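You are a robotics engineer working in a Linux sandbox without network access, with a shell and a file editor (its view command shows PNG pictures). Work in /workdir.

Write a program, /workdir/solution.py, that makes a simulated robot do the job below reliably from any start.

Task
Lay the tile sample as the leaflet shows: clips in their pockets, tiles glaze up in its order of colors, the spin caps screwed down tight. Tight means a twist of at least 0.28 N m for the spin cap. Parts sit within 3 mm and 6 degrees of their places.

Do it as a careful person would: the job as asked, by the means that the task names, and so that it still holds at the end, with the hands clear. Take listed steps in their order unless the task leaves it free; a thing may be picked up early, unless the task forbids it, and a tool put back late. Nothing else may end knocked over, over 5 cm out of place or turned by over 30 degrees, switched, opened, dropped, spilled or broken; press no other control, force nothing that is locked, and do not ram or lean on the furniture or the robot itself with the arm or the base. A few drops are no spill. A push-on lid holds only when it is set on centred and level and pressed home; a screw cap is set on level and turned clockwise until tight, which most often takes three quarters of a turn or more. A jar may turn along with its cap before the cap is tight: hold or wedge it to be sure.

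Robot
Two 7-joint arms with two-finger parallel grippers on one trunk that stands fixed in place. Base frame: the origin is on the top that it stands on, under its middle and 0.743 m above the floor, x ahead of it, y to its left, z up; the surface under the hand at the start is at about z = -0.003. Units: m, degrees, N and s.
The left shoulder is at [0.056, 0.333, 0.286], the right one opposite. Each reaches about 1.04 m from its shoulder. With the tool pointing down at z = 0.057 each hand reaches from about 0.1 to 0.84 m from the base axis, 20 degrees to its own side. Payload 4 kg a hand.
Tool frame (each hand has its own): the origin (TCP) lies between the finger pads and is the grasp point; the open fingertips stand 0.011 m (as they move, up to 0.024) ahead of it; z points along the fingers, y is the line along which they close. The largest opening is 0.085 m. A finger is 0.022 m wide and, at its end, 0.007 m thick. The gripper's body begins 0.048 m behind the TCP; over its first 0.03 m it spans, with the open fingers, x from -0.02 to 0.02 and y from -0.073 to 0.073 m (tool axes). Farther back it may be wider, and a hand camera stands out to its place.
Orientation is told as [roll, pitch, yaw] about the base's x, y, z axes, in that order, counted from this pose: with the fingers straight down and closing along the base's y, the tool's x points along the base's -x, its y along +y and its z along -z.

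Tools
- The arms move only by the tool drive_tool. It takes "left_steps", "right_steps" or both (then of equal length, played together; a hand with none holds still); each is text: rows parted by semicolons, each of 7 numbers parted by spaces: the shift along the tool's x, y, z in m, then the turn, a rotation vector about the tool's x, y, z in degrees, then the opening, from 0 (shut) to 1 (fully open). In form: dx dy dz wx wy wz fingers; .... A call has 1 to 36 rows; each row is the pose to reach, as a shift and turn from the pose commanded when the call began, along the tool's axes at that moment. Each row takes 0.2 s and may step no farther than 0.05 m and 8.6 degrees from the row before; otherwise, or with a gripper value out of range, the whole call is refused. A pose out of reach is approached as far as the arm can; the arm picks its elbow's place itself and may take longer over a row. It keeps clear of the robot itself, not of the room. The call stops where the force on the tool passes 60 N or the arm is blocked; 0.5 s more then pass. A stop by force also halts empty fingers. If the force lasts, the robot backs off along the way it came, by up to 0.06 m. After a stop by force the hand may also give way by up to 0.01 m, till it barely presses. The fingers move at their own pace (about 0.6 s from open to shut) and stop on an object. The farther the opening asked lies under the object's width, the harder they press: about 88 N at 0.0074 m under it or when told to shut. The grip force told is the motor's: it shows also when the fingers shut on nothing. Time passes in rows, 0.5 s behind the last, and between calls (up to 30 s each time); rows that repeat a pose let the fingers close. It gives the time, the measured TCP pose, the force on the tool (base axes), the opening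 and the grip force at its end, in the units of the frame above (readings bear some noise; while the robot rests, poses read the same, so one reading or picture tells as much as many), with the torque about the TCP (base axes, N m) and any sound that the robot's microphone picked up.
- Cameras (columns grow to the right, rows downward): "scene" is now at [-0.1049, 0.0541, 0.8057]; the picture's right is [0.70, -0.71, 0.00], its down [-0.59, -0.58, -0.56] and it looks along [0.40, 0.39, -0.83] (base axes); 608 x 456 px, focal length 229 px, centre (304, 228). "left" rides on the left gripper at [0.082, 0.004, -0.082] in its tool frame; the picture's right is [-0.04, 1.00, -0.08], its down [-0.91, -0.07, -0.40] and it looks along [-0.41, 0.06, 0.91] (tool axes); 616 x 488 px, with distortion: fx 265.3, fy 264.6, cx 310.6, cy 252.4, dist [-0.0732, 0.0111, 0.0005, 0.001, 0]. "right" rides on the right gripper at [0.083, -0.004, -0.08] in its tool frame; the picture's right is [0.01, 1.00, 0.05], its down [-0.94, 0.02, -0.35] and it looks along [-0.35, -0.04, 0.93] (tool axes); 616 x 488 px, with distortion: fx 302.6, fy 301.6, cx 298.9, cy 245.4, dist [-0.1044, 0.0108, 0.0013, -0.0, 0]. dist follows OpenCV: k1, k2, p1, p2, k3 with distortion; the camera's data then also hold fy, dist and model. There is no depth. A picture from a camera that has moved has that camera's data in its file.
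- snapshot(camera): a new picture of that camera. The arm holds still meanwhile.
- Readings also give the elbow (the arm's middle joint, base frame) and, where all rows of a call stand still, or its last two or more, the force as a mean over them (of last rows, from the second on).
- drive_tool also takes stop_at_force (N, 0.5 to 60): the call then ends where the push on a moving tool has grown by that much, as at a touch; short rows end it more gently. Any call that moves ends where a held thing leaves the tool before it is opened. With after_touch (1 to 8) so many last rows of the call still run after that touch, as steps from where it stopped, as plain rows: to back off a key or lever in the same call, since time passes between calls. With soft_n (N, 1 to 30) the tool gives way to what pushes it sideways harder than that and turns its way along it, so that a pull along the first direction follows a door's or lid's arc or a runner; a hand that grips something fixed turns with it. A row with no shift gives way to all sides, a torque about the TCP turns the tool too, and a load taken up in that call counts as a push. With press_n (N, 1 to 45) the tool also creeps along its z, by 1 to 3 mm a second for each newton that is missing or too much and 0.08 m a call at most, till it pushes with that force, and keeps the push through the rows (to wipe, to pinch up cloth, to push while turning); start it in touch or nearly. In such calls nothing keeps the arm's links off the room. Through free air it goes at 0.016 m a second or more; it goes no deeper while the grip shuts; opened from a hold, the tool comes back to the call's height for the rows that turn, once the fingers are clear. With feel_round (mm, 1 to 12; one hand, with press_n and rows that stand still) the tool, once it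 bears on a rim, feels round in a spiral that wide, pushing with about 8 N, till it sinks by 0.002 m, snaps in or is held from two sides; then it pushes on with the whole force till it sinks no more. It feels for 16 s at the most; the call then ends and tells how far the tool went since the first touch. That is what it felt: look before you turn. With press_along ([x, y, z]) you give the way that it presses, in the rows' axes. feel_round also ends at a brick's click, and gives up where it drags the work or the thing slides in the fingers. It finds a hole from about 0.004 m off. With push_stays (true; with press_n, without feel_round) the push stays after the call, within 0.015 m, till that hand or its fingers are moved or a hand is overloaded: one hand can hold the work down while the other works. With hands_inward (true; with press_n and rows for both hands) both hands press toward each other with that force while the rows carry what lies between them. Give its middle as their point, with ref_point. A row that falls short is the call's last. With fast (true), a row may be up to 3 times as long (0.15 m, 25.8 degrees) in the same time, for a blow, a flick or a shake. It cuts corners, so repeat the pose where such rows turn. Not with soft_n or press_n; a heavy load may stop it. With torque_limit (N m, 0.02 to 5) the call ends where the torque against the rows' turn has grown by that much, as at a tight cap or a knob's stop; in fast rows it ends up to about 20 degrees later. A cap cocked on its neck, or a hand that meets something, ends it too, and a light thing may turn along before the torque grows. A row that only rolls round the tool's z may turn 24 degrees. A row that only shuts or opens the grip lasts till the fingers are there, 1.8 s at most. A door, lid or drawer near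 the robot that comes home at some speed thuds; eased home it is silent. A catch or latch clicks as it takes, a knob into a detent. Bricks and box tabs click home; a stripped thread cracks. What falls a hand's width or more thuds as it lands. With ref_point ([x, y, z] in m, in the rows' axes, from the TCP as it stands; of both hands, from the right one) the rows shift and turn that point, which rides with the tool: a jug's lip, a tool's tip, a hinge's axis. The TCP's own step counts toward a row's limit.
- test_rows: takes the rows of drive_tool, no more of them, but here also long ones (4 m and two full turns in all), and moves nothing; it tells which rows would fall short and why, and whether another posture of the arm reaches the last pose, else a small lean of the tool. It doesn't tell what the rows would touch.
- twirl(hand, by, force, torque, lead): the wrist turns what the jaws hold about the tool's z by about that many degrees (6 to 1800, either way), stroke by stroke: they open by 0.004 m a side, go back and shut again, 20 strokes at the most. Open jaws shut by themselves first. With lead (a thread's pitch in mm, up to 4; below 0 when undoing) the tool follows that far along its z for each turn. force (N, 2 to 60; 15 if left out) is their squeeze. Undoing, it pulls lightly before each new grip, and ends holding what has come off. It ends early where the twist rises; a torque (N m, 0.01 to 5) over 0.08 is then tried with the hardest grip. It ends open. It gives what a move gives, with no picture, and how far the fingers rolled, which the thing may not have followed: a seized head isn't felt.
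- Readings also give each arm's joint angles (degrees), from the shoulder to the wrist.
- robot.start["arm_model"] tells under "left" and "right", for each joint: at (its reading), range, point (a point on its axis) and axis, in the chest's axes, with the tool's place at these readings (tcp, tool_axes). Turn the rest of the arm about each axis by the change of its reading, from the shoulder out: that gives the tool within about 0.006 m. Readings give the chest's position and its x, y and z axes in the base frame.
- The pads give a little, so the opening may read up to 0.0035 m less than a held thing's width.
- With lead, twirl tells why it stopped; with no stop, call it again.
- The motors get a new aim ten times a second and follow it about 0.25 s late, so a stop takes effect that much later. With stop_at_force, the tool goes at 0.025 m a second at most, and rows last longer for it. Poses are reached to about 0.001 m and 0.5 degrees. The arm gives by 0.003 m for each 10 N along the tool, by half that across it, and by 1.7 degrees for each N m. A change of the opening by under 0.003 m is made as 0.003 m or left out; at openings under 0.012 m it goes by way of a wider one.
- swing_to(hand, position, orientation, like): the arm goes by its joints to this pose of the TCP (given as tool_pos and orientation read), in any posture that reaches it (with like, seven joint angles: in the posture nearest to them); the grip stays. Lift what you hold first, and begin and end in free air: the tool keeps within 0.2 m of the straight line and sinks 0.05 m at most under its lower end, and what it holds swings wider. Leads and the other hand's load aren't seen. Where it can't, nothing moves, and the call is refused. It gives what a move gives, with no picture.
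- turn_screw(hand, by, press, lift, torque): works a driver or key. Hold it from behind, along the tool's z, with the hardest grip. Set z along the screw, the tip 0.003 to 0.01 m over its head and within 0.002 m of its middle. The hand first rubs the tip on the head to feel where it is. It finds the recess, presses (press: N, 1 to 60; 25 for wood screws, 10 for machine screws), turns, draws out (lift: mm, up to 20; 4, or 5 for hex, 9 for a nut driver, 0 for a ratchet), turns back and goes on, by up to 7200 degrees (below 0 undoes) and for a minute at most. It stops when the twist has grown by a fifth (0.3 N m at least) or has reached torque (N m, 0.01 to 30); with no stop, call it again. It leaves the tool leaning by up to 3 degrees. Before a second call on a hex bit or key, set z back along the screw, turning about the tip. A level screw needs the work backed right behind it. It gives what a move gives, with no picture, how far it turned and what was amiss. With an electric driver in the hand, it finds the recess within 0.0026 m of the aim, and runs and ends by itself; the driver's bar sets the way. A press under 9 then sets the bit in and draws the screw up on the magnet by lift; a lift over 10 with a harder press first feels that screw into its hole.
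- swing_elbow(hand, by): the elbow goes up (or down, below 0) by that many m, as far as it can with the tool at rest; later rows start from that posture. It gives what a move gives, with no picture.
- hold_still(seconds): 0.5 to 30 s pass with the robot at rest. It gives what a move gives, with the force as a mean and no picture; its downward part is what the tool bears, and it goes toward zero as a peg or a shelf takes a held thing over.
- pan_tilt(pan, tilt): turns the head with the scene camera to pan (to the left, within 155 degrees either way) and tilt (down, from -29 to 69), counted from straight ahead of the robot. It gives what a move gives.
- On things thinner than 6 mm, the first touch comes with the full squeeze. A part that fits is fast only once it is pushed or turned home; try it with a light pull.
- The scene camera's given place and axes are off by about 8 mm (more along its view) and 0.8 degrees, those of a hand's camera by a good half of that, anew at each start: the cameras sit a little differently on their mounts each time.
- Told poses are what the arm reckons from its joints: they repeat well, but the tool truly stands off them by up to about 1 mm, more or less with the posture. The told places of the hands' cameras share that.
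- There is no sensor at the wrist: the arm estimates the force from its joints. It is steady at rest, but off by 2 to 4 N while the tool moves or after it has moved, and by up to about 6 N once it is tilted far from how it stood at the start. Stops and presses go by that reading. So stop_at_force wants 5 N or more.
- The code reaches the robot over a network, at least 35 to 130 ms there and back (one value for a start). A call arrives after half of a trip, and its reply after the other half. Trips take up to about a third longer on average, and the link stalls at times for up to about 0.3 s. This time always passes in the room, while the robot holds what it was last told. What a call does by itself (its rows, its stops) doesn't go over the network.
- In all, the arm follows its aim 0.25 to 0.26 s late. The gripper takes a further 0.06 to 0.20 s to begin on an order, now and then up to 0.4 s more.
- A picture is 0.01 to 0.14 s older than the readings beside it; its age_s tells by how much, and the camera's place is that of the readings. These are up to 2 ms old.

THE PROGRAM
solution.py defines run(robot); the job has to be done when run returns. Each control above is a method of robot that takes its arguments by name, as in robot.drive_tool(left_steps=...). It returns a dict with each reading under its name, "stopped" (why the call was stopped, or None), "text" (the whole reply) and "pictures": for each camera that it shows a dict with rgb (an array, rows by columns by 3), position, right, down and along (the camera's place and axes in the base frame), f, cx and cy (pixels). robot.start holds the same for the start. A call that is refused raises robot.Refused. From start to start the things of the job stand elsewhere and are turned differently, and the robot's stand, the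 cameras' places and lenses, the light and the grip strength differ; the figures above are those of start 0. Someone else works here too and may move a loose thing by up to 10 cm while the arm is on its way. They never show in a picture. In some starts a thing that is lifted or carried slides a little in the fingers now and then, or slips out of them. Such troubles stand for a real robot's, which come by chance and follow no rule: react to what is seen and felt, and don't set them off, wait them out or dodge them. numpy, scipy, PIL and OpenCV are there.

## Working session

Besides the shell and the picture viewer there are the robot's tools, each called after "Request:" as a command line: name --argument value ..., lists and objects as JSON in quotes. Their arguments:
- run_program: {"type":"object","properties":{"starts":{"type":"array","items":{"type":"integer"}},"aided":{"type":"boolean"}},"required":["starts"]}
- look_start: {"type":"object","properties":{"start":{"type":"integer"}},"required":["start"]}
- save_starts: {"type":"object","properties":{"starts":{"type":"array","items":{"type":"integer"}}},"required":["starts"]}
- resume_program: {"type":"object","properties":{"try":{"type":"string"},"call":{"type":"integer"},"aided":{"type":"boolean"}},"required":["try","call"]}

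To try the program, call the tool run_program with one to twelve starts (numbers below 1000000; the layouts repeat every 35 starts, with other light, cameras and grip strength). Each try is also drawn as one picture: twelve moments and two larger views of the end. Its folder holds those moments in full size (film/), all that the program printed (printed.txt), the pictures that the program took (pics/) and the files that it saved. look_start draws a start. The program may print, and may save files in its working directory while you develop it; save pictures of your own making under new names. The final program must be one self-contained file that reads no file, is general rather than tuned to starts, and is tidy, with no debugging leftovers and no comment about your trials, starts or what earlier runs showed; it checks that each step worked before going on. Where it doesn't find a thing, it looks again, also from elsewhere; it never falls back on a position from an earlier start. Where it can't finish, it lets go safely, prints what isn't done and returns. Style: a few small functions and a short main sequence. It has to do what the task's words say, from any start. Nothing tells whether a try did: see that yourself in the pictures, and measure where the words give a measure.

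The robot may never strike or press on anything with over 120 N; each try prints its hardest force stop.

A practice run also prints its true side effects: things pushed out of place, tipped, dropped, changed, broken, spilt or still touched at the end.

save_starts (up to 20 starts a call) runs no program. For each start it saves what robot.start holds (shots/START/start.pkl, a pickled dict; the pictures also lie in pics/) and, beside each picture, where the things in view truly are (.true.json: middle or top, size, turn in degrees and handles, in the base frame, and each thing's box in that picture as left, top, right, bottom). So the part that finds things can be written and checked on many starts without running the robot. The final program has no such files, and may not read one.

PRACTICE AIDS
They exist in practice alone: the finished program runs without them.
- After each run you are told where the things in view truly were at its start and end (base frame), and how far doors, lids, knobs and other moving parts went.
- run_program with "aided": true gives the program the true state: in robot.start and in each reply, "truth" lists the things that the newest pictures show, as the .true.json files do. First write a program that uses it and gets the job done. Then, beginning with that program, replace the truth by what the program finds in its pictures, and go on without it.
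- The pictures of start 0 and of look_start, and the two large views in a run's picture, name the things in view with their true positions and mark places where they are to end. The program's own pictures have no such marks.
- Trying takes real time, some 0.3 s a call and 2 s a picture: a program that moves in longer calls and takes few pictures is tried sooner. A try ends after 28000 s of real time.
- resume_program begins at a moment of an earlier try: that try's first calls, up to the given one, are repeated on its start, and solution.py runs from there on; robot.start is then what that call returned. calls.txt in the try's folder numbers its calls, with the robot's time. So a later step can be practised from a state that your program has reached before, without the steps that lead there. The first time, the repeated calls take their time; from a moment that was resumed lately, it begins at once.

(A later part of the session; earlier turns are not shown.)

View /workdir/o.png

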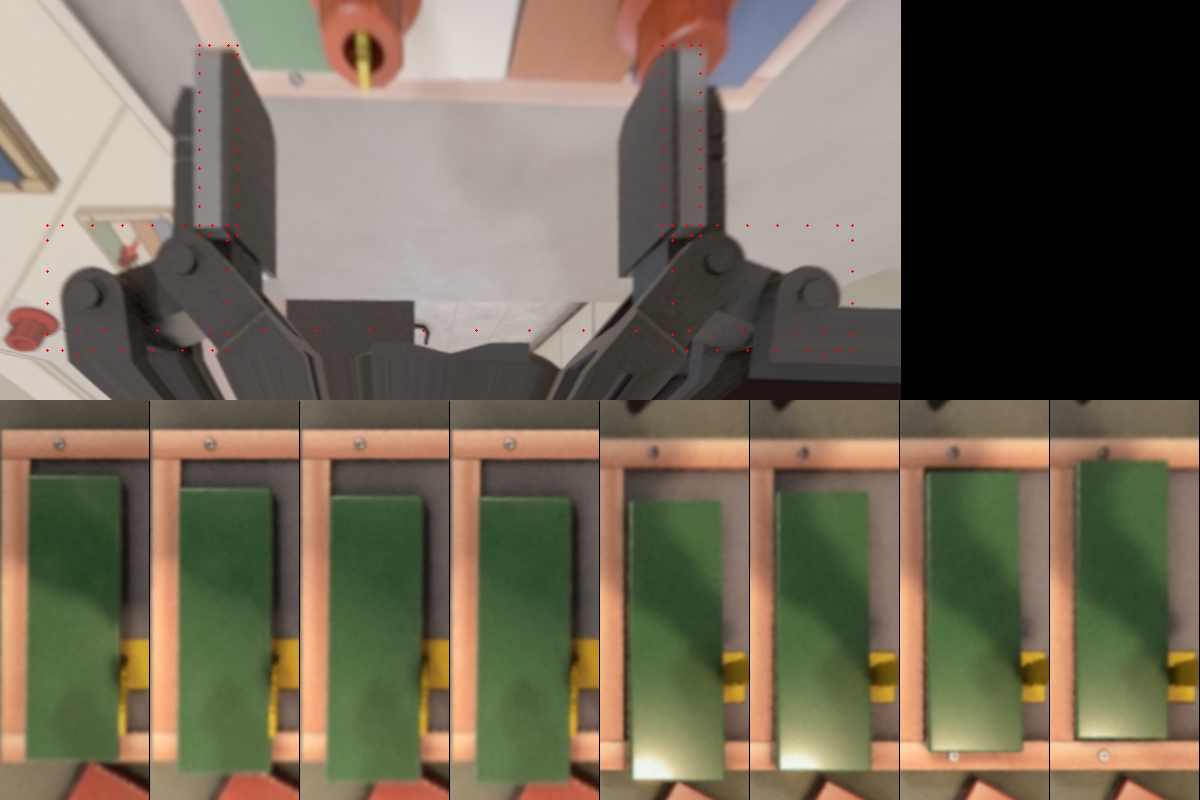

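```bash
cd /workdir && wc -l src/*.py && cat src/i_skills.py
```

```text
  151 src/a_geo.py
   56 src/b_models.py
  132 src/c_view.py
  102 src/d_board.py
  148 src/e_parts.py
  154 src/f_hand.py
  234 src/g_bench.py
  202 src/h_plan.py
  329 src/i_skills.py
   48 src/z_debug.py
 1556 total
# ---------------------------------------------------------------- handling the parts

def confirm(views, bench, part):
    """Measure a loose part from close by, and make sure that it is still there."""
    old = part.place #D
    on_table = tilt_of(part.place) < 0.5 and abs(part.place[2, 3] - bench.table[2, 3]) < 0.001
    seen = bench.measure(views, part, ON_LEVEL if on_table else ANY_WAY / 2)
    log('  seen', seen.name, round(seen.score, 2), d6(inv(old) @ seen.place)) #D
    if seen.score < 0.6:
        raise Trouble(f"the {part.name} is not where it was")
    part.place = seen.place


def approach(hand, bench, grip):
    """Bring the fingers close to the part, measuring it on the way, and give the pose that takes it."""
    part, hand.opening = grip.part, grip.opening
    travel(hand, bench, grip.tool(part.place) @ BACK)
    confirm([hand.look()], bench, part)
    hand.settle(grip.tool(part.place) @ pose(-0.035 * UP))
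    confirm([hand.look()], bench, part)
    return grip.tool(part.place)


def drag(hand, bench, plan):
    tile = plan.grip.part
    hand.feel(raised(approach(hand, bench, plan.grip), -0.004), 0.002)
    hand.press(8)
    for place in (corner(tile, plan.goal), plan.goal):
        hand.press(8, (place - tile.place)[:3, 3])
        tile.place = place
    lift_off(hand, bench)


def pick(hand, bench, grip):
    part, goal = grip.part, approach(hand, bench, grip)
    hand.settle(goal @ pose(-0.033 * UP))
    if hand.feel(goal, 0.004, 8):
        raise Trouble(f"the fingers met something beside the {part.name}")
    hand.settle(goal)
    hand.grip(grip.width - 0.01)
    log('  gripped', hand.read('width'), round(grip.width, 4), d6(inv(goal) @ hand.tool), hand.read('force')) #D
    if abs(hand.read("width") - grip.width) > 0.002:
        raise Trouble(f"the {part.name} is not in the fingers")
    error = inv(hand.tool) @ goal
    hand.load, hand.hold = part, pose(error[:3, 3] * (1, 0, 1), turn_of(error) * (0, 1, 0)) @ grip.hold
    hand.drive([raised(goal, 0.005), goal @ BACK], 0.012)
    check_load(hand, bench, hand.look())


def check_load(hand, bench, view):
    """Make sure that the part is in the fingers, and see whether it has slid."""
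    part, freedom = hand.load, np.array([0.004, 0.0003, 0.004, 0.3, 8, 0.3])
    shape = part.shape.at(hand.hold)
    place, share = fit([view], shape, hand.tool, freedom, bench.others(part), (14, 8, 5, 3, 2))
    slide = inv(hand.tool) @ place
    moved = norm(apply(slide, shape.corners()) - shape.corners(), axis=1).max()
    log('  held', round(share, 2), d6(slide), round(moved * 1e3, 1), hand.read('width'), 'SLID' if moved > 0.0035 else '') #D
    if share < (0.5 if moved > 0.0035 else 0.25):
        raise Trouble(f"the {part.name} has slipped")
    if moved > 0.0035:
        hand.hold = slide @ hand.hold
    part.place = hand.tool @ hand.hold


def board_shift(view, bench):
    """How the board appears moved in this view, as the arm's small errors change with its posture."""
    freedom = np.array([0.001, 0.001, 0.001, 0.2, 0.2, 0.2])
    board, share = fit([view], BOARD_LINES.scaled(bench.scale), bench.board, freedom, bench.others())
    log('  board', round(share, 2), d6(inv(bench.board) @ board)) if share < 0.85 else 0 #D
    if share < 0.6:
        raise Trouble("the board is not where it was")
    return board @ inv(bench.board)


def take_aim(hand, bench, goal):
    """Look at the load and the board together, and give the goal as it appears from here."""
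    view = hand.look()
    check_load(hand, bench, view)
    return board_shift(view, bench) @ goal


def inspect(hand, bench, seat, views=()):
    """Measure the seat's part, in the given views or from other sides, and give its pose in the seat's frame."""
    part, side = seat.part, np.copysign(80, stance_of(hand.aim)[3])
    freedom = np.array({"clip": ANY_WAY / 1.5, "tile": (0.002, 0.002, 0.0005, 0.5, 0.5, 3), "cap": (0.001, 0.001, 0.003, 1, 1, 0)}[part.kind])
    for view in itertools.chain(views, tour(hand, bench, seat.place, [(0.1 * UP, facing, 0) for facing in (side, 0, -side)])):
        shift = board_shift(view, bench)
        seen = bench.measure([view], part, freedom, shift)
        log('  AFTER', seen.name, round(seen.score, 2), d6(inv(shift @ seat.place) @ seen.place)) #D
        if seen.score > 0.55:
            part.place = inv(shift) @ seen.place
            return inv(seat.place) @ part.place
    raise Trouble(f"the {part.name} is not in its seat")


def set_down(hand, bench, plan):
    goal = plan.goal @ plan.grip.stoop
    travel(hand, bench, hand.bringing(raised(goal, 0.06)))
    hand.feel(hand.bringing(raised(goal, 0.006)), 0.005, 8) or hand.feel(hand.bringing(raised(goal, -0.01)))
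    release(hand, bench)
    plan.grip.part.place = plan.goal


def seat_clip(hand, bench, goal):
    """Touch the pocket's rim with the clip's foot, then press it in until it stands lower than that."""
    def height(place, **options):
        hand.drive([raised(hand.aim, 0.003), hand.bringing(raised(place, 0.007))])
        hand.settle(hand.bringing(raised(place, 0.0045)))
        z = hand.press(8, **options)
        log('  press', options, d6(inv(goal) @ hand.tool @ hand.hold), hand.read('force')) #D
        return z

    hand.drive([hand.bringing(raised(goal, 0.01))], 0.012)
    aim = take_aim(hand, bench, goal)
    on_rim = height(aim @ pose((0.004, 0.004, 0)))
    if not any(on_rim - height(aim, **options) > 0.0013 for options in ({}, {"feel_round": 2}, {"feel_round": 4})):
        raise Trouble("the clip does not sink into its pocket")


def lay_tile(hand, bench, goal):
    """Lower the tile askew between the clips' blades, square it, and let it down."""
    way = max((-1, 1), key=lambda sign: bench.clips.distance(apply(raised(goal, 0.02) @ turned(6 * sign), hand.load.skin)).min())
    hand.drive([hand.bringing(raised(goal, z) @ turned(way * yaw)) for z, yaw in ((0.06, 6), (0.016, 6), (0.014, 1.5))], 0.01)
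    aim = take_aim(hand, bench, goal)
    hand.settle(hand.bringing(raised(aim, 0.013)))
    log('  square', d6(inv(aim) @ hand.tool @ hand.hold)) #D
    hand.feel(hand.bringing(raised(aim, -0.004)))
    log('  touch', d6(inv(aim) @ hand.tool @ hand.hold), hand.read('force')) #D


def stroke(hand, angle):
    """Turn the held cap clockwise, following its thread with a slight push. A full stroke ends where the cap jams."""
    start = raised(hand.aim @ hand.hold, -0.0007 * angle / STROKE)
    turns = np.linspace(0, angle, 2 + int(abs(angle) / 7.5))[1:]
    limit = {"torque_limit": 0.6} if angle == STROKE else {}
    hand.drive([hand.bringing(raised(start, -LEAD * a / 360) @ turned(-a)) for a in turns], **limit)
    log('   stopped', hand.reply['stopped'][:20]) if hand.reply['stopped'] else 0 #D


def start_cap(hand, bench, goal):
    """Lower the cap over the blade until it meets the thread."""
    def threaded(**options):
        if options:
            hand.press(8, **options)
        hand.feel(raised(hand.aim, goal[2, 3] + 0.005 - (hand.aim @ hand.hold)[2, 3]), 0.002)
        log('  touch', options, d6(inv(aim) @ hand.tool @ hand.hold), hand.read('force')) #D
        return (hand.tool @ hand.hold - goal)[2, 3] < 0.026 * bench.scale

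    hand.drive([hand.bringing(raised(goal, 0.043 * bench.scale))], 0.012)
    aim = take_aim(hand, bench, goal)
    hand.settle(hand.bringing(raised(aim, 0.038 * bench.scale)))
    if not (threaded() or threaded(feel_round=4)):
        raise Trouble("the cap does not go over the blade")


def check_clip(hand, bench, seat):
    return in_pocket(inspect(hand, bench, seat))


def bed_tile(hand, bench, seat, tries=6, tolerance=0.003):
    """Feel the height of the tile's ends; slide one that rides on a rail or is off its place home under the fingertips."""
    def lies_right(end):
        spots = apply(seat.place, np.array([(end, -0.009, TILE_TOP), (end, 0.009, TILE_TOP)]) * bench.scale)
        spot = spots[bench.clips.distance(spots + 0.02 * UP).argmax()]
        home = (spot - apply(seat.part.place @ inv(seat.place), spot)) * (1, 1, 0)
        right = probe(hand, bench, spot) < 0.0013 and norm(home) < tolerance
        if not right:
            hand.press(10, home + 0.001 * unit(home))
            log('  RUBBED', home * 1e3, hand.read('force')) #D
        lift_off(hand, bench)
        return right

    for _ in range(tries):
        seat.part.place = seat.place
        inspect(hand, bench, seat)
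        if lies_right(-0.057) & lies_right(0.057):
            return True
    return False


def turn_cap(hand, plan, gap, phase, steps, limit):
    """Grip the cap that stands so high over its goal, turn it step by step until the twist passes the limit, and let go.
    Gives the angle turned and the twist at the end, which is what the arm is relieved of as the fingers open."""
    plan.grip.part.place = raised(plan.goal, gap)
    hand.drive([hand.bringing(raised(plan.goal, gap) @ turned(run_up - phase)) for run_up in (4, 4, 0)], 0.01)
    free, angle = hand.twist, 0
    hand.grip(plan.grip.width - 0.01)
    trace = [hand.twist - free] #D
    for step in steps:
        stroke(hand, step)
        angle += step
        trace.append(hand.twist - free) #D
        if hand.twist - free > limit:
            break
    at, f = d6(inv(plan.goal) @ hand.tool @ hand.hold), hand.read('force') #D
    strained = hand.twist
    hand.grip(plan.grip.opening)
    log('  turn', round(angle), round(gap * 1e3, 1), round(strained - hand.twist, 2), '|', *[round(100 * t) for t in trace], f, at) #D
    return angle, strained - hand.twist


def screw(hand, plan, gap):
    """Give the cap some strokes, in small steps near the tiles. Tells whether it has held tight in two in a row."""
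    done, last, limit = 0, 0, TIGHT
    for _ in range(6 if gap > 0.006 else 18):
        steps = [STROKE] if gap > 0.003 else [3.75] * 12
        angle, twist = turn_cap(hand, plan, gap, done % 45, steps, limit)
        if min(last, twist) >= TIGHT:
            return True
        limit += 0.07 * (angle < sum(steps) and twist < TIGHT)
        done, last, gap = done + angle, twist, max(gap - LEAD * angle / 360, 0)
    return False


def reach_over(hand, bench, seat):
    """Bring the open hand over a cap that is on its clip, and give the plan for turning it."""
    plan = choose(hand, plans_at_seat(bench, seat, seat.part), "reach")
    hand.opening, hand.hold = plan.grip.opening, plan.grip.hold
    travel(hand, bench, hand.bringing(raised(plan.goal, 0.06)))
    return plan


def tighten(hand, bench, seat):
    """Screw the cap down until it lies on the tiles and holds against the twist asked for.
    One that jams high on its thread is turned back first."""
    plan = reach_over(hand, bench, seat)
    above, tight = hand.aim, False
    for _ in range(10):
        gap = inspect(hand, bench, seat, [hand.look()])[2, 3]
        if tight and gap < 0.006:
            return True
        travel(hand, bench, above)
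        if tight:
            turn_cap(hand, plan, gap, STROKE, [-STROKE], np.inf)
        tight = screw(hand, plan, gap)
        hand.drive([raised(hand.aim, 0.03), above], 0.012)
    raise Trouble("a cap does not get tight")


def recheck(hand, bench):
    """Make sure that the caps have not dragged a tile off its bed, or slide it home and tighten them again.
    Gives the seats of the tiles that stay off it."""
    for _ in range(3):
        astray = [seat for seat in bench.seats if seat.part.kind == "tile" and not bed_tile(hand, bench, seat, 1, np.inf)]
        if not astray:
            break
        log('RECHECK FAILED') #D
        for seat in (seat for seat in bench.seats if seat.name == "cap"):
            tighten(hand, bench, seat)
    return astray


def fill(hand, bench, seat):
    """Take the next step for that seat: bring its part nearer, fit it in, or finish it."""
    if seat.part:
        seat.done = {"clip": check_clip, "tile": bed_tile, "cap": tighten}[seat.part.kind](hand, bench, seat)
        seat.part = seat.part if seat.done else None
        return
    plan = choose(hand, plans(bench, seat), "fetch")
    part = plan.grip.part
    bench.tried.append(plan.grip.tool(part.place))
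    if plan.grip.width == 0:
        return drag(hand, bench, plan)
    pick(hand, bench, plan.grip)
    if not plan.final:
        return set_down(hand, bench, plan)
    travel(hand, bench, hand.bringing(raised(plan.goal, 0.06)))
    {"clip": seat_clip, "tile": lay_tile, "cap": start_cap}[part.kind](hand, bench, plan.goal)
    seat.part, part.place, hand.load = part, seat.place, None
    if part.kind == "cap":
        part.place = raised(seat.place, (hand.tool @ hand.hold - seat.place)[2, 3])
        stroke(hand, STROKE)
    release(hand, bench)


def let_go(hand, bench):
    """Put down whatever the hand still holds, on a free spot or else straight below, and lift the hand clear."""
    log('let go', hand.read('width'), hand.read('finger_force'), hand.read('force'), d6(hand.tool)[:3], hand.reply['clock']) #D
    if hand.load and hand.read("width") > max(hand.opening + 0.004, 0.0015):
        hand.look() #D
        grip = Grip(hand.load, hand.hold, hand.read("width"), 0)
        with contextlib.suppress(Trouble):
            hand.drive([raised(hand.aim, max(bench.board[2, 3] + 0.06 - (hand.aim @ hand.hold)[2, 3], 0))], 0.01)
            return set_down(hand, bench, choose(hand, cheapest(plans_to_table(bench, grip)), "put down"))
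        hand.feel(raised(hand.aim, bench.table[2, 3] - hand.aim[2, 3]), 0.004, 8)
    if hand.load or hand.aim[2, 3] < 0.15:
        release(hand, bench)


def work(hand, bench):
    """Fill the seats in their order."""
    for _ in range(50):
        checkpoint(hand, bench) #D
        if not bench.waiting:
            for seat in recheck(hand, bench):
                seat.done = False
            return
        fill(hand, bench, bench.waiting[0])
    raise Trouble("the work does not get on")


def attempt(robot, hand, bench, spread):
    """Look over the work place, from stops spread that wide, and do what is still to be done."""
    let_go(hand, bench)
    if bench.seats:
        learn_parts(bench, list(tour(hand, bench, bench.board @ np.diag([spread, spread, 1, 1]), OVERVIEW)))
    else:
        spot_board(robot, hand, bench)
        survey(hand, bench)
    work(hand, bench)


def run(robot):
    hand, bench = Hand(robot), Bench()
    get_ready(robot, hand)
    for spread in (1, 1, 1.3, 0.7) * 4:
        try:
            attempt(robot, hand, bench, spread)
            break
        except (Trouble, robot.Refused) as trouble:
            print(f"Looking again, as {trouble}.")
            if give_up(hand, trouble): break #D
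    with contextlib.suppress(Trouble, robot.Refused):
        let_go(hand, bench)
        travel(hand, bench, lookout(bench.board[:3, 3] + 0.3 * UP, 0))
    undone = [seat.name for seat in bench.waiting] if bench.seats else ["all parts"]
    print("Not in place: " + ", ".join(undone) if undone else "The tile sample is laid and the caps are tight.")
```

```bash
cd /workdir && cat src/h_plan.py src/g_bench.py
```

```text
# ---------------------------------------------------------------- choosing grips

Plan = collections.namedtuple("Plan", "cost grip goal final")


class Grip:
    """A way to take a part: `hold` is the part's pose in the tool frame."""

    def __init__(self, part, hold, width, cost):
        self.part, self.hold, self.width, self.cost = part, hold, width, cost
        self.opening = width + (0.006 if part.kind == "tile" else 0.013)

    def tool(self, place):
        return place @ inv(self.hold)

    def stoop(self):
        """How a clip or cap that is held from the side leans as it is set down, to fall the rest of the way upright."""
        lean = tilt_of(self.hold @ DOWN)
        angle = lean - 28 if lean > 47 and self.part.kind != "tile" else 0
        tilted = pose(turn=angle * unit(np.cross(UP, self.hold[2, :3])))
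        return raised(tilted, -apply(tilted, self.part.skin)[:, 2].min())


def cheapest(plans, count=None):
    return sorted((plan for plan in plans if plan.cost < np.inf), key=lambda plan: plan.cost)[:count]


def alike_turns(part):
    """The turns about its axis that leave the part as it is."""
    return [turned(yaw) for yaw in range(0, 360, 15 if part.kind == "cap" else 180)]


def pinches(part, place):
    """Where the part can be pinched: frames at the height of the fingertips' lowest corner with y along
    the closing line, each with the part's width there and a cost."""
    if part.kind == "tile":
        return [(pose((x, 0, 0.0055)), 0.05, (x / 0.03) ** 2) for x in np.linspace(-0.04, 0.04, 9)]
    stem, foot = ({0: 0.0272}, {0: 0.04}) if part.kind == "cap" else ({0: 0.0025, 90: 0.0125}, {0: 0.032, 90: 0.028})
    fallen = tilt_of(place) > 45
    spots = [(x, 0, 0.007) for x in (-0.011, -0.007, 0.007, 0.011)] if fallen else [UP * (0.01 if part.kind == "cap" else 0.018)]
    return ([(turned(yaw) @ pose(spot), width, yaw / 30) for yaw, width in stem.items() for spot in spots]
            + [(turned(yaw) @ raised(DOWN, 0.012), width, 8) for yaw, width in foot.items() if fallen])


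def grips(part, frames, scale):
    for (frame, width, cost), turn, pitch in itertools.product(frames, alike_turns(part), range(-65, 66, 5)):
        rise = 0.011 * (np.cos(np.radians(pitch)) + abs(np.sin(np.radians(pitch))))
        tool = frame @ pose(rise * UP, (0, pitch, 0)) @ DOWN @ pose((0.011 - fingertip(width * scale)) * UP)
        yield Grip(part, inv(turn @ raised(tool, frame[2, 3] * (scale - 1))), width * scale, cost)


def strain(tool):
    """How awkward the pose is for the arm."""
    _, distance, _, facing, *lean = stance_of(tool)
    if not 0.25 < distance < 0.69 or abs(facing) > 165:
        return np.inf
    return (np.interp(distance, (0.25, 0.28, 0.6, 0.69), (1, 0, 0, 2)) + np.interp(abs(facing), (0, 85, 165), (0, 0.1, 7))
            + (norm(lean) / 25) ** 2)


def effort(bench, grip, tools):
    """The cost of having the hand at these poses: strain, nearness to things, and earlier tries at the same spot."""
    cost = max(strain(tool) for tool in tools)
    if cost == np.inf:
        return cost
    slack = min(bench.slack(tool, grip.opening, grip.part) for tool in tools)
    repeats = sum(abs(tools[0] - tool)[:3, 3].max() < 0.01 and abs(tools[0] - tool).max() < 0.25 for tool in bench.tried)
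    return cost + 8 * (1 - slack) ** 2 + 2 * repeats if slack > 0.1 else np.inf


def taking(grip, place):
    """The poses that the hand passes to take the part from that place, from the lowest up."""
    return [grip.tool(place), grip.tool(place) @ pose(-0.03 * UP), grip.tool(place) @ BACK]


def putting(grip, goal, final):
    """The poses that the hand passes to bring the part to the goal, from the lowest up."""
    if final and grip.part.kind == "cap":
        return [grip.tool(raised(goal, z) @ turned(-a)) for z, a in ((0, STROKE), (0, STROKE / 2), (0, 0), (0.06, 0))]
    return [grip.tool(raised(goal if final else goal @ grip.stoop, z)) for z in (0.008 * final, 0.03, 0.06)]


def takes(bench, part, place, frames):
    """The grips at those frames that can take the part from that place, the best first."""
    choices = list(grips(part, frames, bench.scale))
    for grip in choices:
        grip.cost += effort(bench, grip, taking(grip, place))
    return cheapest(choices)


def plans_to_seat(bench, seat, choices):
    known = {}
    for grip in choices:
        for goal in seat.place @ np.array(alike_turns(grip.part)):
            key = np.int32(np.round(grip.tool(goal) * 1000)).tobytes()
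            if key not in known:
                known[key] = effort(bench, grip, putting(grip, goal, True))
            yield Plan(grip.cost + 1.5 * known[key], grip, goal, True)


def plans_at_seat(bench, seat, part):
    return cheapest(plans_to_seat(bench, seat, grips(part, pinches(part, seat.place), bench.scale)))


def free_spots(bench, part):
    """A few clear places on the table among the kit, handy for the arm and near the part."""
    points = grid(bench.table, 0.3, 0.4, 0.02).reshape(-1, 3)
    points = points[bench.extent.find_simplex(points[:, :2]) >= 0]
    room = np.min([bench.room(points + z * UP, part) for z in (0.005, 0.04, 0.1, 0.16)], 0)
    distance = norm((points - SHOULDER)[:, :2], axis=1)
    cost = np.interp(distance, (0.1, 0.3, 0.55, 0.8), (3, 0, 0, 3)) + norm(points - part.place[:3, 3], axis=1) - 30 * room
    spots = []
    for point in points[cost.argsort()]:
        if len(spots) < 6 and all(norm(point - spot) > 0.06 for spot in spots):
            spots.append(point)
    return spots


def plans_to_table(bench, grip):
    part = grip.part
    for spot, yaw in itertools.product(free_spots(bench, part), range(0, 360, 20)):
        goal = pose(spot, yaw * UP)
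        room = bench.room(apply(goal, part.skin), part).min()
        if room > 0.008:
            cost = effort(bench, grip, putting(grip, goal, False)) + 0.02 / room + norm(spot - part.place[:3, 3])
            yield Plan(grip.cost + cost, grip, goal, False)


def plans_by_way_of_table(bench, seat, choices):
    """Ways to set a part down where a grip that suits the seat can take it; the cost covers both moves."""
    part = choices[0].part
    onward = plans_at_seat(bench, seat, part)[:1 if part.kind == "cap" else 6]
    for grip in dict.fromkeys(choices[:3] + list({grip.width: grip for grip in choices[::-1]}.values())):
        for plan in cheapest(plans_to_table(bench, grip), 30):
            costs = [later.cost + effort(bench, later.grip, taking(later.grip, plan.goal @ turn)[:1])
                     for later in onward for turn in alike_turns(part)[::2]]
            yield plan._replace(cost=plan.cost + min(costs, default=np.inf) + 2)


def corner(tile, goal):
    """Where a tile that is drawn lengthwise and then sideways to the goal changes its direction."""
    return tile.place @ pose((inv(tile.place) @ goal)[:3, 3] * (1, 0, 0))


def plans_to_drag(bench, tile):
    """Ways to draw a tile that cannot be pinched where it lies into the open, under the fingertips."""
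    touches = takes(bench, tile, tile.place, [(pose(TILE_TOP * UP, yaw * UP), 0, 0) for yaw in range(0, 180, 20)])
    least = min(0.002, bench.room(apply(tile.place, tile.skin), tile).min() - 0.003)
    for along, across in itertools.product(np.linspace(-0.2, 0.2, 9), np.linspace(-0.08, 0.08, 5)):
        goal = tile.place @ pose((along, across, 0))
        way = straight(tile.place, corner(tile, goal)) + straight(corner(tile, goal), goal)
        if bench.extent.find_simplex(goal[:2, 3]) >= 0 and all(bench.room(apply(p, tile.skin), tile).min() > least for p in way):
            for later, grip in itertools.product(takes(bench, tile, goal, pinches(tile, goal)[1::3])[:1], touches[:24:3]):
                cost = effort(bench, grip, [grip.tool(place) for place in way]) + len(way) / 4
                yield Plan(later.cost + grip.cost + cost, grip, goal, False)


def plans(bench, seat):
    """Ways to get a part to the seat, the best first, or to clear away a tile that has fallen where it is in the way."""
    def choices(part):
        return takes(bench, part, part.place, pinches(part, part.place))

    near = [part for part in bench.loose if part.solid.distance(seat.place[None, :3, 3])[0] < 0.045]
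    for tile in (part for part in near if part.kind == "tile" and part.name != seat.name):
        yield from cheapest(plan for grip in choices(tile)[:3] for plan in plans_to_table(bench, grip))
    options = [choices(part) for part in [part for part in near if part.name == seat.name] or bench.loose if part.name == seat.name]
    found, spare = list(plans_to_seat(bench, seat, itertools.chain(*options))), []
    for tile in (part for part in bench.loose if part.kind == "tile" and part.name == seat.name):
        found += plans_to_drag(bench, tile) if all(grip.cost > 9 for grip in options[0]) else []
    for option in filter(None, options):
        if all(plan.cost > option[0].cost + 3 for plan in found):
            found += plans_by_way_of_table(bench, seat, option)
        else:
            spare.append(option)
    yield from cheapest(found)
    yield from cheapest(plan for option in spare for plan in plans_by_way_of_table(bench, seat, option))


def choose(hand, plans, what):
    """The first of the plans whose poses the arm reaches."""
    def reaches(leg):
        key = np.int32(np.round(leg[0] * 100)).tobytes()
        if key not in known and len(known) < 250:
            known[key] = hand.reaches(sweep(hand.aim, leg[-1], 0, 0.1) + leg[::-1])
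            skipped.append(hand.why) if not known[key] else 0 #D
        return known.get(key)

    known = {}
    hand.raise_elbow()
    skipped = [] #D
    for plan in plans:
        legs = [putting(plan.grip, plan.goal, plan.final)]
        legs += [taking(plan.grip, plan.grip.part.place)] if what == "fetch" else []
        if all(map(reaches, legs)):
            log('PLAN', what, plan.grip.part.name, 'final' if plan.final else 'STAGE', round(plan.grip.cost, 1), round(plan.cost, 1), 'w', plan.grip.width, 'pitch', round(np.degrees(np.arcsin(-plan.grip.hold[0, 2]))), *[stance_of(leg[0]) * (1, 1e3, 1e3, 1, 1, 1) for leg in legs[::-1]], hand.reply['clock'], 'real', round(time.time() - T0)) #D
            log('  unreachable', *skipped[:1], len(skipped)) if skipped else 0 #D
            return plan
    log('  unreachable', *skipped[:3], len(skipped)) #D
    raise Trouble(f"there is no way to {what} the part")


# ---------------------------------------------------------------- the work place and ways through it

class Seat:
    """Where a part of that name belongs, and the part once it is there."""

    def __init__(self, name, place):
        self.name, self.place, self.part, self.done = name, place, None, False


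class Bench:
    """What is known of the work place: the board, the seats, the parts and what else stands around."""

    def __init__(self):
        self.board, self.scale, self.neutral, self.extent = np.eye(4), 1, None, None
        self.stand, self.clutter = Shape(), cKDTree(np.zeros((0, 3)))
        self.seats, self.parts, self.tried = [], [], []

    @property
    def table(self):
        return raised(self.board, -BOARD_HEIGHT * self.scale)

    @property
    def laid(self):
        return [seat.part for seat in self.seats if seat.part]

    @property
    def loose(self):
        return [part for part in self.parts if part not in self.laid]

    @property
    def clips(self):
        return solids([part for part in self.laid if part.kind == "clip"])

    @property
    def waiting(self):
        return [seat for seat in self.seats if not seat.done]

    def others(self, part=None):
        return solids([other for other in self.parts if other is not part], self.stand)

    def measure(self, views, part, freedom, shift=np.eye(4)):
        """The part as the views show it near its known place."""
        seen = Part(part.kind, shift @ part.place, self.scale)
        freedom = freedom * (1, 1, 1, 1, 1, part.kind != "cap")
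        return measure(views, seen, freedom, self.others(part), self.neutral, (9, 5, 3, 2))

    def room(self, points, part):
        """How far each point lies from everything but the part, up to 0.1."""
        shape = self.others(part) + BASES + BOARD.scaled(self.scale).at(self.board)
        low, high = points.min(0) - 0.1, points.max(0) + 0.1
        near = Shape(solid for solid in shape.solids if (solid[1].max(0) > low).all() and (solid[1].min(0) < high).all())
        return np.minimum(near.distance(points), self.clutter.query(points, distance_upper_bound=0.1)[0]).clip(max=0.1)

    def slack(self, tool, opening, part=None):
        """The share of the wanted clearance that the hand has; the fingertips need less than its body."""
        local = hand_points(round(opening, 3))
        points = apply(tool, local)
        room = np.minimum(self.room(points, part), points[:, 2] - self.table[2, 3] + 0.003)
        return min(1, (room / np.interp(local[:, 2], (-0.07, -0.02), (0.025, 0.005))).min())


def route(hand, bench, goal, share=1):
    """That share of the lowest way to the goal that keeps the hand and its load clear of things, if there is one."""
    def slack(tool):
        points = apply(tool, hand_points(round(hand.opening, 3))[::3])
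        if hand.load:
            points = np.vstack([points, apply(tool @ hand.hold, hand.load.skin)])
        return min(bench.room(points, hand.load).min(), points[:, 2].min() - bench.table[2, 3])

    for margin in (0.022, 0.008):
        margin = min(margin, 0.8 * slack(hand.aim), 0.8 * max(slack(goal), 0.003)) - 0.001
        for arch, bulge in itertools.product((0, 0.03, 0.06, 0.1, 0.16, 0.24, 0.32), (0, 0.07, -0.07, -0.15)):
            path = sweep(hand.aim, goal, bulge, arch)
            leg = path[:int(share * len(path)) + 1]
            if all(slack(tool) > margin for tool in path) and hand.reaches(leg):
                log('route', len(path), arch, bulge, round(margin, 3), share) if arch > 0.06 or share < 1 or margin < 0.006 else 0 #D
                return leg
    log('NO ROUTE', stance_of(goal) * (1, 1e3, 1e3, 1, 1, 1), getattr(hand, 'why', '')) #D
    return []


def travel(hand, bench, goal):
    """Go to the goal. Where no whole way will do, go half of one, or over the board, and try again from there."""
    hubs = [lookout(bench.board[:3, 3] + 0.15 * UP, facing) for facing in (stance_of(hand.aim)[3], 0, stance_of(goal)[3])]
    for stop, share in [(hand.aim, 1), (goal, 0.5)] + [(hub, 1) for hub in hubs]:
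        if stop is not hand.aim:
            hand.drive(route(hand, bench, stop, share))
            hand.raise_elbow()
        if path := route(hand, bench, goal):
            return hand.drive(path)
    raise Trouble("there is no clear way for the hand")


def tour(hand, bench, frame, stops):
    """Visit the stops that can be reached, each a point in the frame, a facing and a pitch, and look from each."""
    for point, facing, pitch in stops:
        hand.opening = 0.085 if bench.slack(hand.aim, 0.085) > 0.5 else hand.opening
        if path := route(hand, bench, lookout(apply(frame, point), facing, pitch)):
            hand.drive(path)
            yield hand.look()


def lift_off(hand, bench):
    """Draw the fingers away, upward or backward, where there is more room."""
    ways = [straight(hand.aim, end, 0.012) for end in (raised(hand.aim, 0.055), hand.aim @ BACK)]
    hand.drive(max(ways, key=lambda way: min(bench.slack(tool, hand.opening) for tool in way[1:])))


def release(hand, bench):
    hand.load = None
    hand.grip(max(hand.read("width") + 0.005, 0.013))
    lift_off(hand, bench)


def probe(hand, bench, point):
    """Press the shut fingers on the surface at the point. Gives how much higher than the point it is."""
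    def hover(facing):
        tool = lookout(point, facing, most_lean=35)
        points = apply(tool, hand_points(0))
        tips = points[points[:, 2] < points[:, 2].min() + 0.002]
        return pose(point - (*tips[:, :2].mean(0), tips[:, 2].min() - 0.012)) @ tool

    above = max(map(hover, sorted(range(-80, 81, 20), key=abs)), key=lambda tool: bench.slack(raised(tool, -0.006), 0))
    hand.opening = 0
    travel(hand, bench, raised(above, 0.05))
    hand.drive([above], 0.01)
    hand.feel(raised(above, -0.014))
    excess = hand.press(10) - above[2, 3] + 0.012
    log('  probe', round(excess * 1e3, 1), stance_of(above)[3:]) #D
    return excess


# ---------------------------------------------------------------- looking over the work place

SPOTS = [(0.1, 0), (0.1, 0.26), (-0.15, 0.26), (-0.12, 0), (-0.1, -0.24), (0.1, -0.26)]
OVERVIEW = [((*spot, 0.33), -80, 0) for spot in SPOTS] + [((*spot, 0.33), 80, 0) for spot in SPOTS[::-1]]
CLOSE_UPS = [(height * UP, facing, pitch) for height, facing, pitch in (
    (0.2, 80, 0), (0.1, 80, 0), (0.12, 60, 20), (0.14, 80, -20), (0.13, 0, 0), (0.14, -80, -20), (0.12, -60, 20), (0.1, -80, 0))]


def get_ready(robot, hand):
    """Raise both hands and park the right one."""
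    rises = {side: np.linspace(0, robot.start[side + "_tool_pos"][2] - 0.4, 9)[1:] for side in ("left", "right")}
    hand.reply = robot.drive_tool(**{side + "_steps": ";".join(f"0 0 {z:.4f} 0 0 0 1" for z in rises[side]) for side in rises})
    hand.aim = hand.tool
    hand.swing("right", (0.42, -0.33, 0.4), 0)
    hand.swing("right", (0.2, -0.62, 0.4), -64)


def spot_board(robot, hand, bench):
    """Find the board with the scene camera, with the left arm out of the way if need be, and bring that hand over it."""
    pan, tilt = robot.start["head pan, tilt"]
    for bearing, glance in ((-20, 0), (60, 25), (100, -25), (30, 0)):
        score, bench.board, bench.scale = find_board([View(robot.snapshot(camera="scene")["pictures"]["scene"])])
        log('scene', score, bench.board[:3, 3] * 1e3) #D
        if score > 0.55:
            above = lookout(bench.board[:3, 3] + 0.39 * UP, -90)
            return hand.swing("left", above[:3, 3], stance_of(above)[0])
        for step in np.linspace(stance_of(hand.aim)[0], bearing, 3)[1:]:
            hand.swing("left", tool_at([step, 0.35, 0.4, -90, 0, 0])[:3, 3], step)
        robot.pan_tilt(pan=pan + glance, tilt=tilt)
    raise Trouble("the board is not to be seen")


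def learn_board(hand, bench, views, height_doubt):
    bench.board, bench.scale, hand.mount, share = calibrate(views, bench.board, bench.scale, hand.mount, height_doubt)
    log('calibrated', share, d6(bench.board), bench.scale) #D
    if share < 0.7:
        raise Trouble("the board cannot be measured")


def learn_seats(bench, colours):
    """List the seats in the order of the leaflet's steps."""
    def seat(name, spot, height):
        return Seat(name, bench.board @ pose(np.array([*spot, height]) * bench.scale, 90 * UP))

    log(colours) #D
    bench.seats = ([seat("clip", spot, -POCKET_DEPTH) for spot in POCKETS]
                   + [seat(colour + " tile", spot, 0) for colour, spot in zip(colours, SLOTS)]
                   + [seat("cap", spot, TILE_TOP) for spot in POCKETS])


def learn_clutter(bench, clouds):
    """Keep the points that two stops agree on and that belong neither to the table nor to the kit."""
    clouds = [cloud[cloud[:, 2] > bench.table[2, 3] + 0.02] for cloud in clouds]
    points = np.unique(np.round(np.vstack(clouds) / 0.004), axis=0) * 0.004
    votes = sum(cKDTree(cloud).query(points)[0] < 0.008 for cloud in clouds)
    kit = solids(bench.parts, BOARD.scaled(bench.scale).at(bench.board))
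    apart = np.minimum(kit.distance(points), kit.distance(points - 0.02 * UP))
    bench.clutter = cKDTree(points[(votes > 1) & (apart > 0.022) & ((bench.stand + BASES).distance(points) > 0.025)])


def in_pocket(offset):
    return norm(offset[:2, 3]) < 0.0018 and tilt_of(offset) < 2.5 and norm(turn_of(offset)) < 5


def learn_parts(bench, views):
    """Strike off the parts that have not stayed in their seats, as far as they lie open, and find the loose ones."""
    for seat in (seat for seat in bench.seats if seat.part):
        covered = solids([part for part in bench.laid if part.kind == "tile"]).distance(seat.place[None, :3, 3])[0] < 0.01
        if not (seat.done and covered):
            seen = bench.measure(views, seat.part, ANY_WAY / 3)
            log('  still', seat.name, round(seen.score, 2), d6(inv(seat.place) @ seen.place)) #D
            seat.part = seat.part if seen.score > 0.5 else None
            seat.done = seat.done and seen.score > 0.5 and in_pocket(inv(seat.place) @ seen.place)
    fixed = solids(bench.laid, bench.stand + BOARD.scaled(bench.scale).at(raised(bench.board, -0.007)))
    wanted = [seat.name for seat in bench.seats if not seat.part]
    bench.parts = bench.laid + find_parts(views, wanted, bench.table, bench.scale, bench.neutral, fixed)
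    log('parts', *[p.name[:2] + ' %.2f' % p.score + (' %s' % d6(p.place) if tilt_of(p.place) > 0.5 else '') for p in bench.parts if p not in bench.laid]) #D


def survey(hand, bench):
    """Measure the board, read the leaflet, and find the parts and the things to keep clear of."""
    stereo = [(view, [hand.look_from(shift) for shift in ((0.03, 0, 0), (-0.03, 0.03, 0))])
              for view in tour(hand, bench, bench.board, OVERVIEW)]
    views = [view for view, _ in stereo]
    _, bench.board, bench.scale = find_board(views)
    learn_board(hand, bench, views, 0.01)
    bench.stand, colours = read_leaflet(views, find_sheet(views, bench.board, bench.table[2, 3]))
    close_ups = list(tour(hand, bench, bench.board, CLOSE_UPS))
    bench.board = raised(bench.board, probe(hand, bench, bench.board[:3, 3]))
    lift_off(hand, bench)
    learn_board(hand, bench, views + close_ups, 0)
    learn_seats(bench, colours)
    around = grid(bench.table, 0.15, 0.3, 0.005)
    mosaic = middle_value([view.colours(around) for view in views])
    bench.neutral = np.nanmedian(mosaic[FRAME.scaled(bench.scale).at(bench.board).distance(around) > 0.01], 0)
    learn_parts(bench, views)
    bench.extent = Delaunay(solids(bench.parts, bench.stand + BASES).corners()[:, :2])
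    for view in itertools.chain(*(neighbours for _, neighbours in stereo)):
        view.camera = view.told @ hand.mount
    learn_clutter(bench, [relief(view, neighbours) for view, neighbours in stereo])
```

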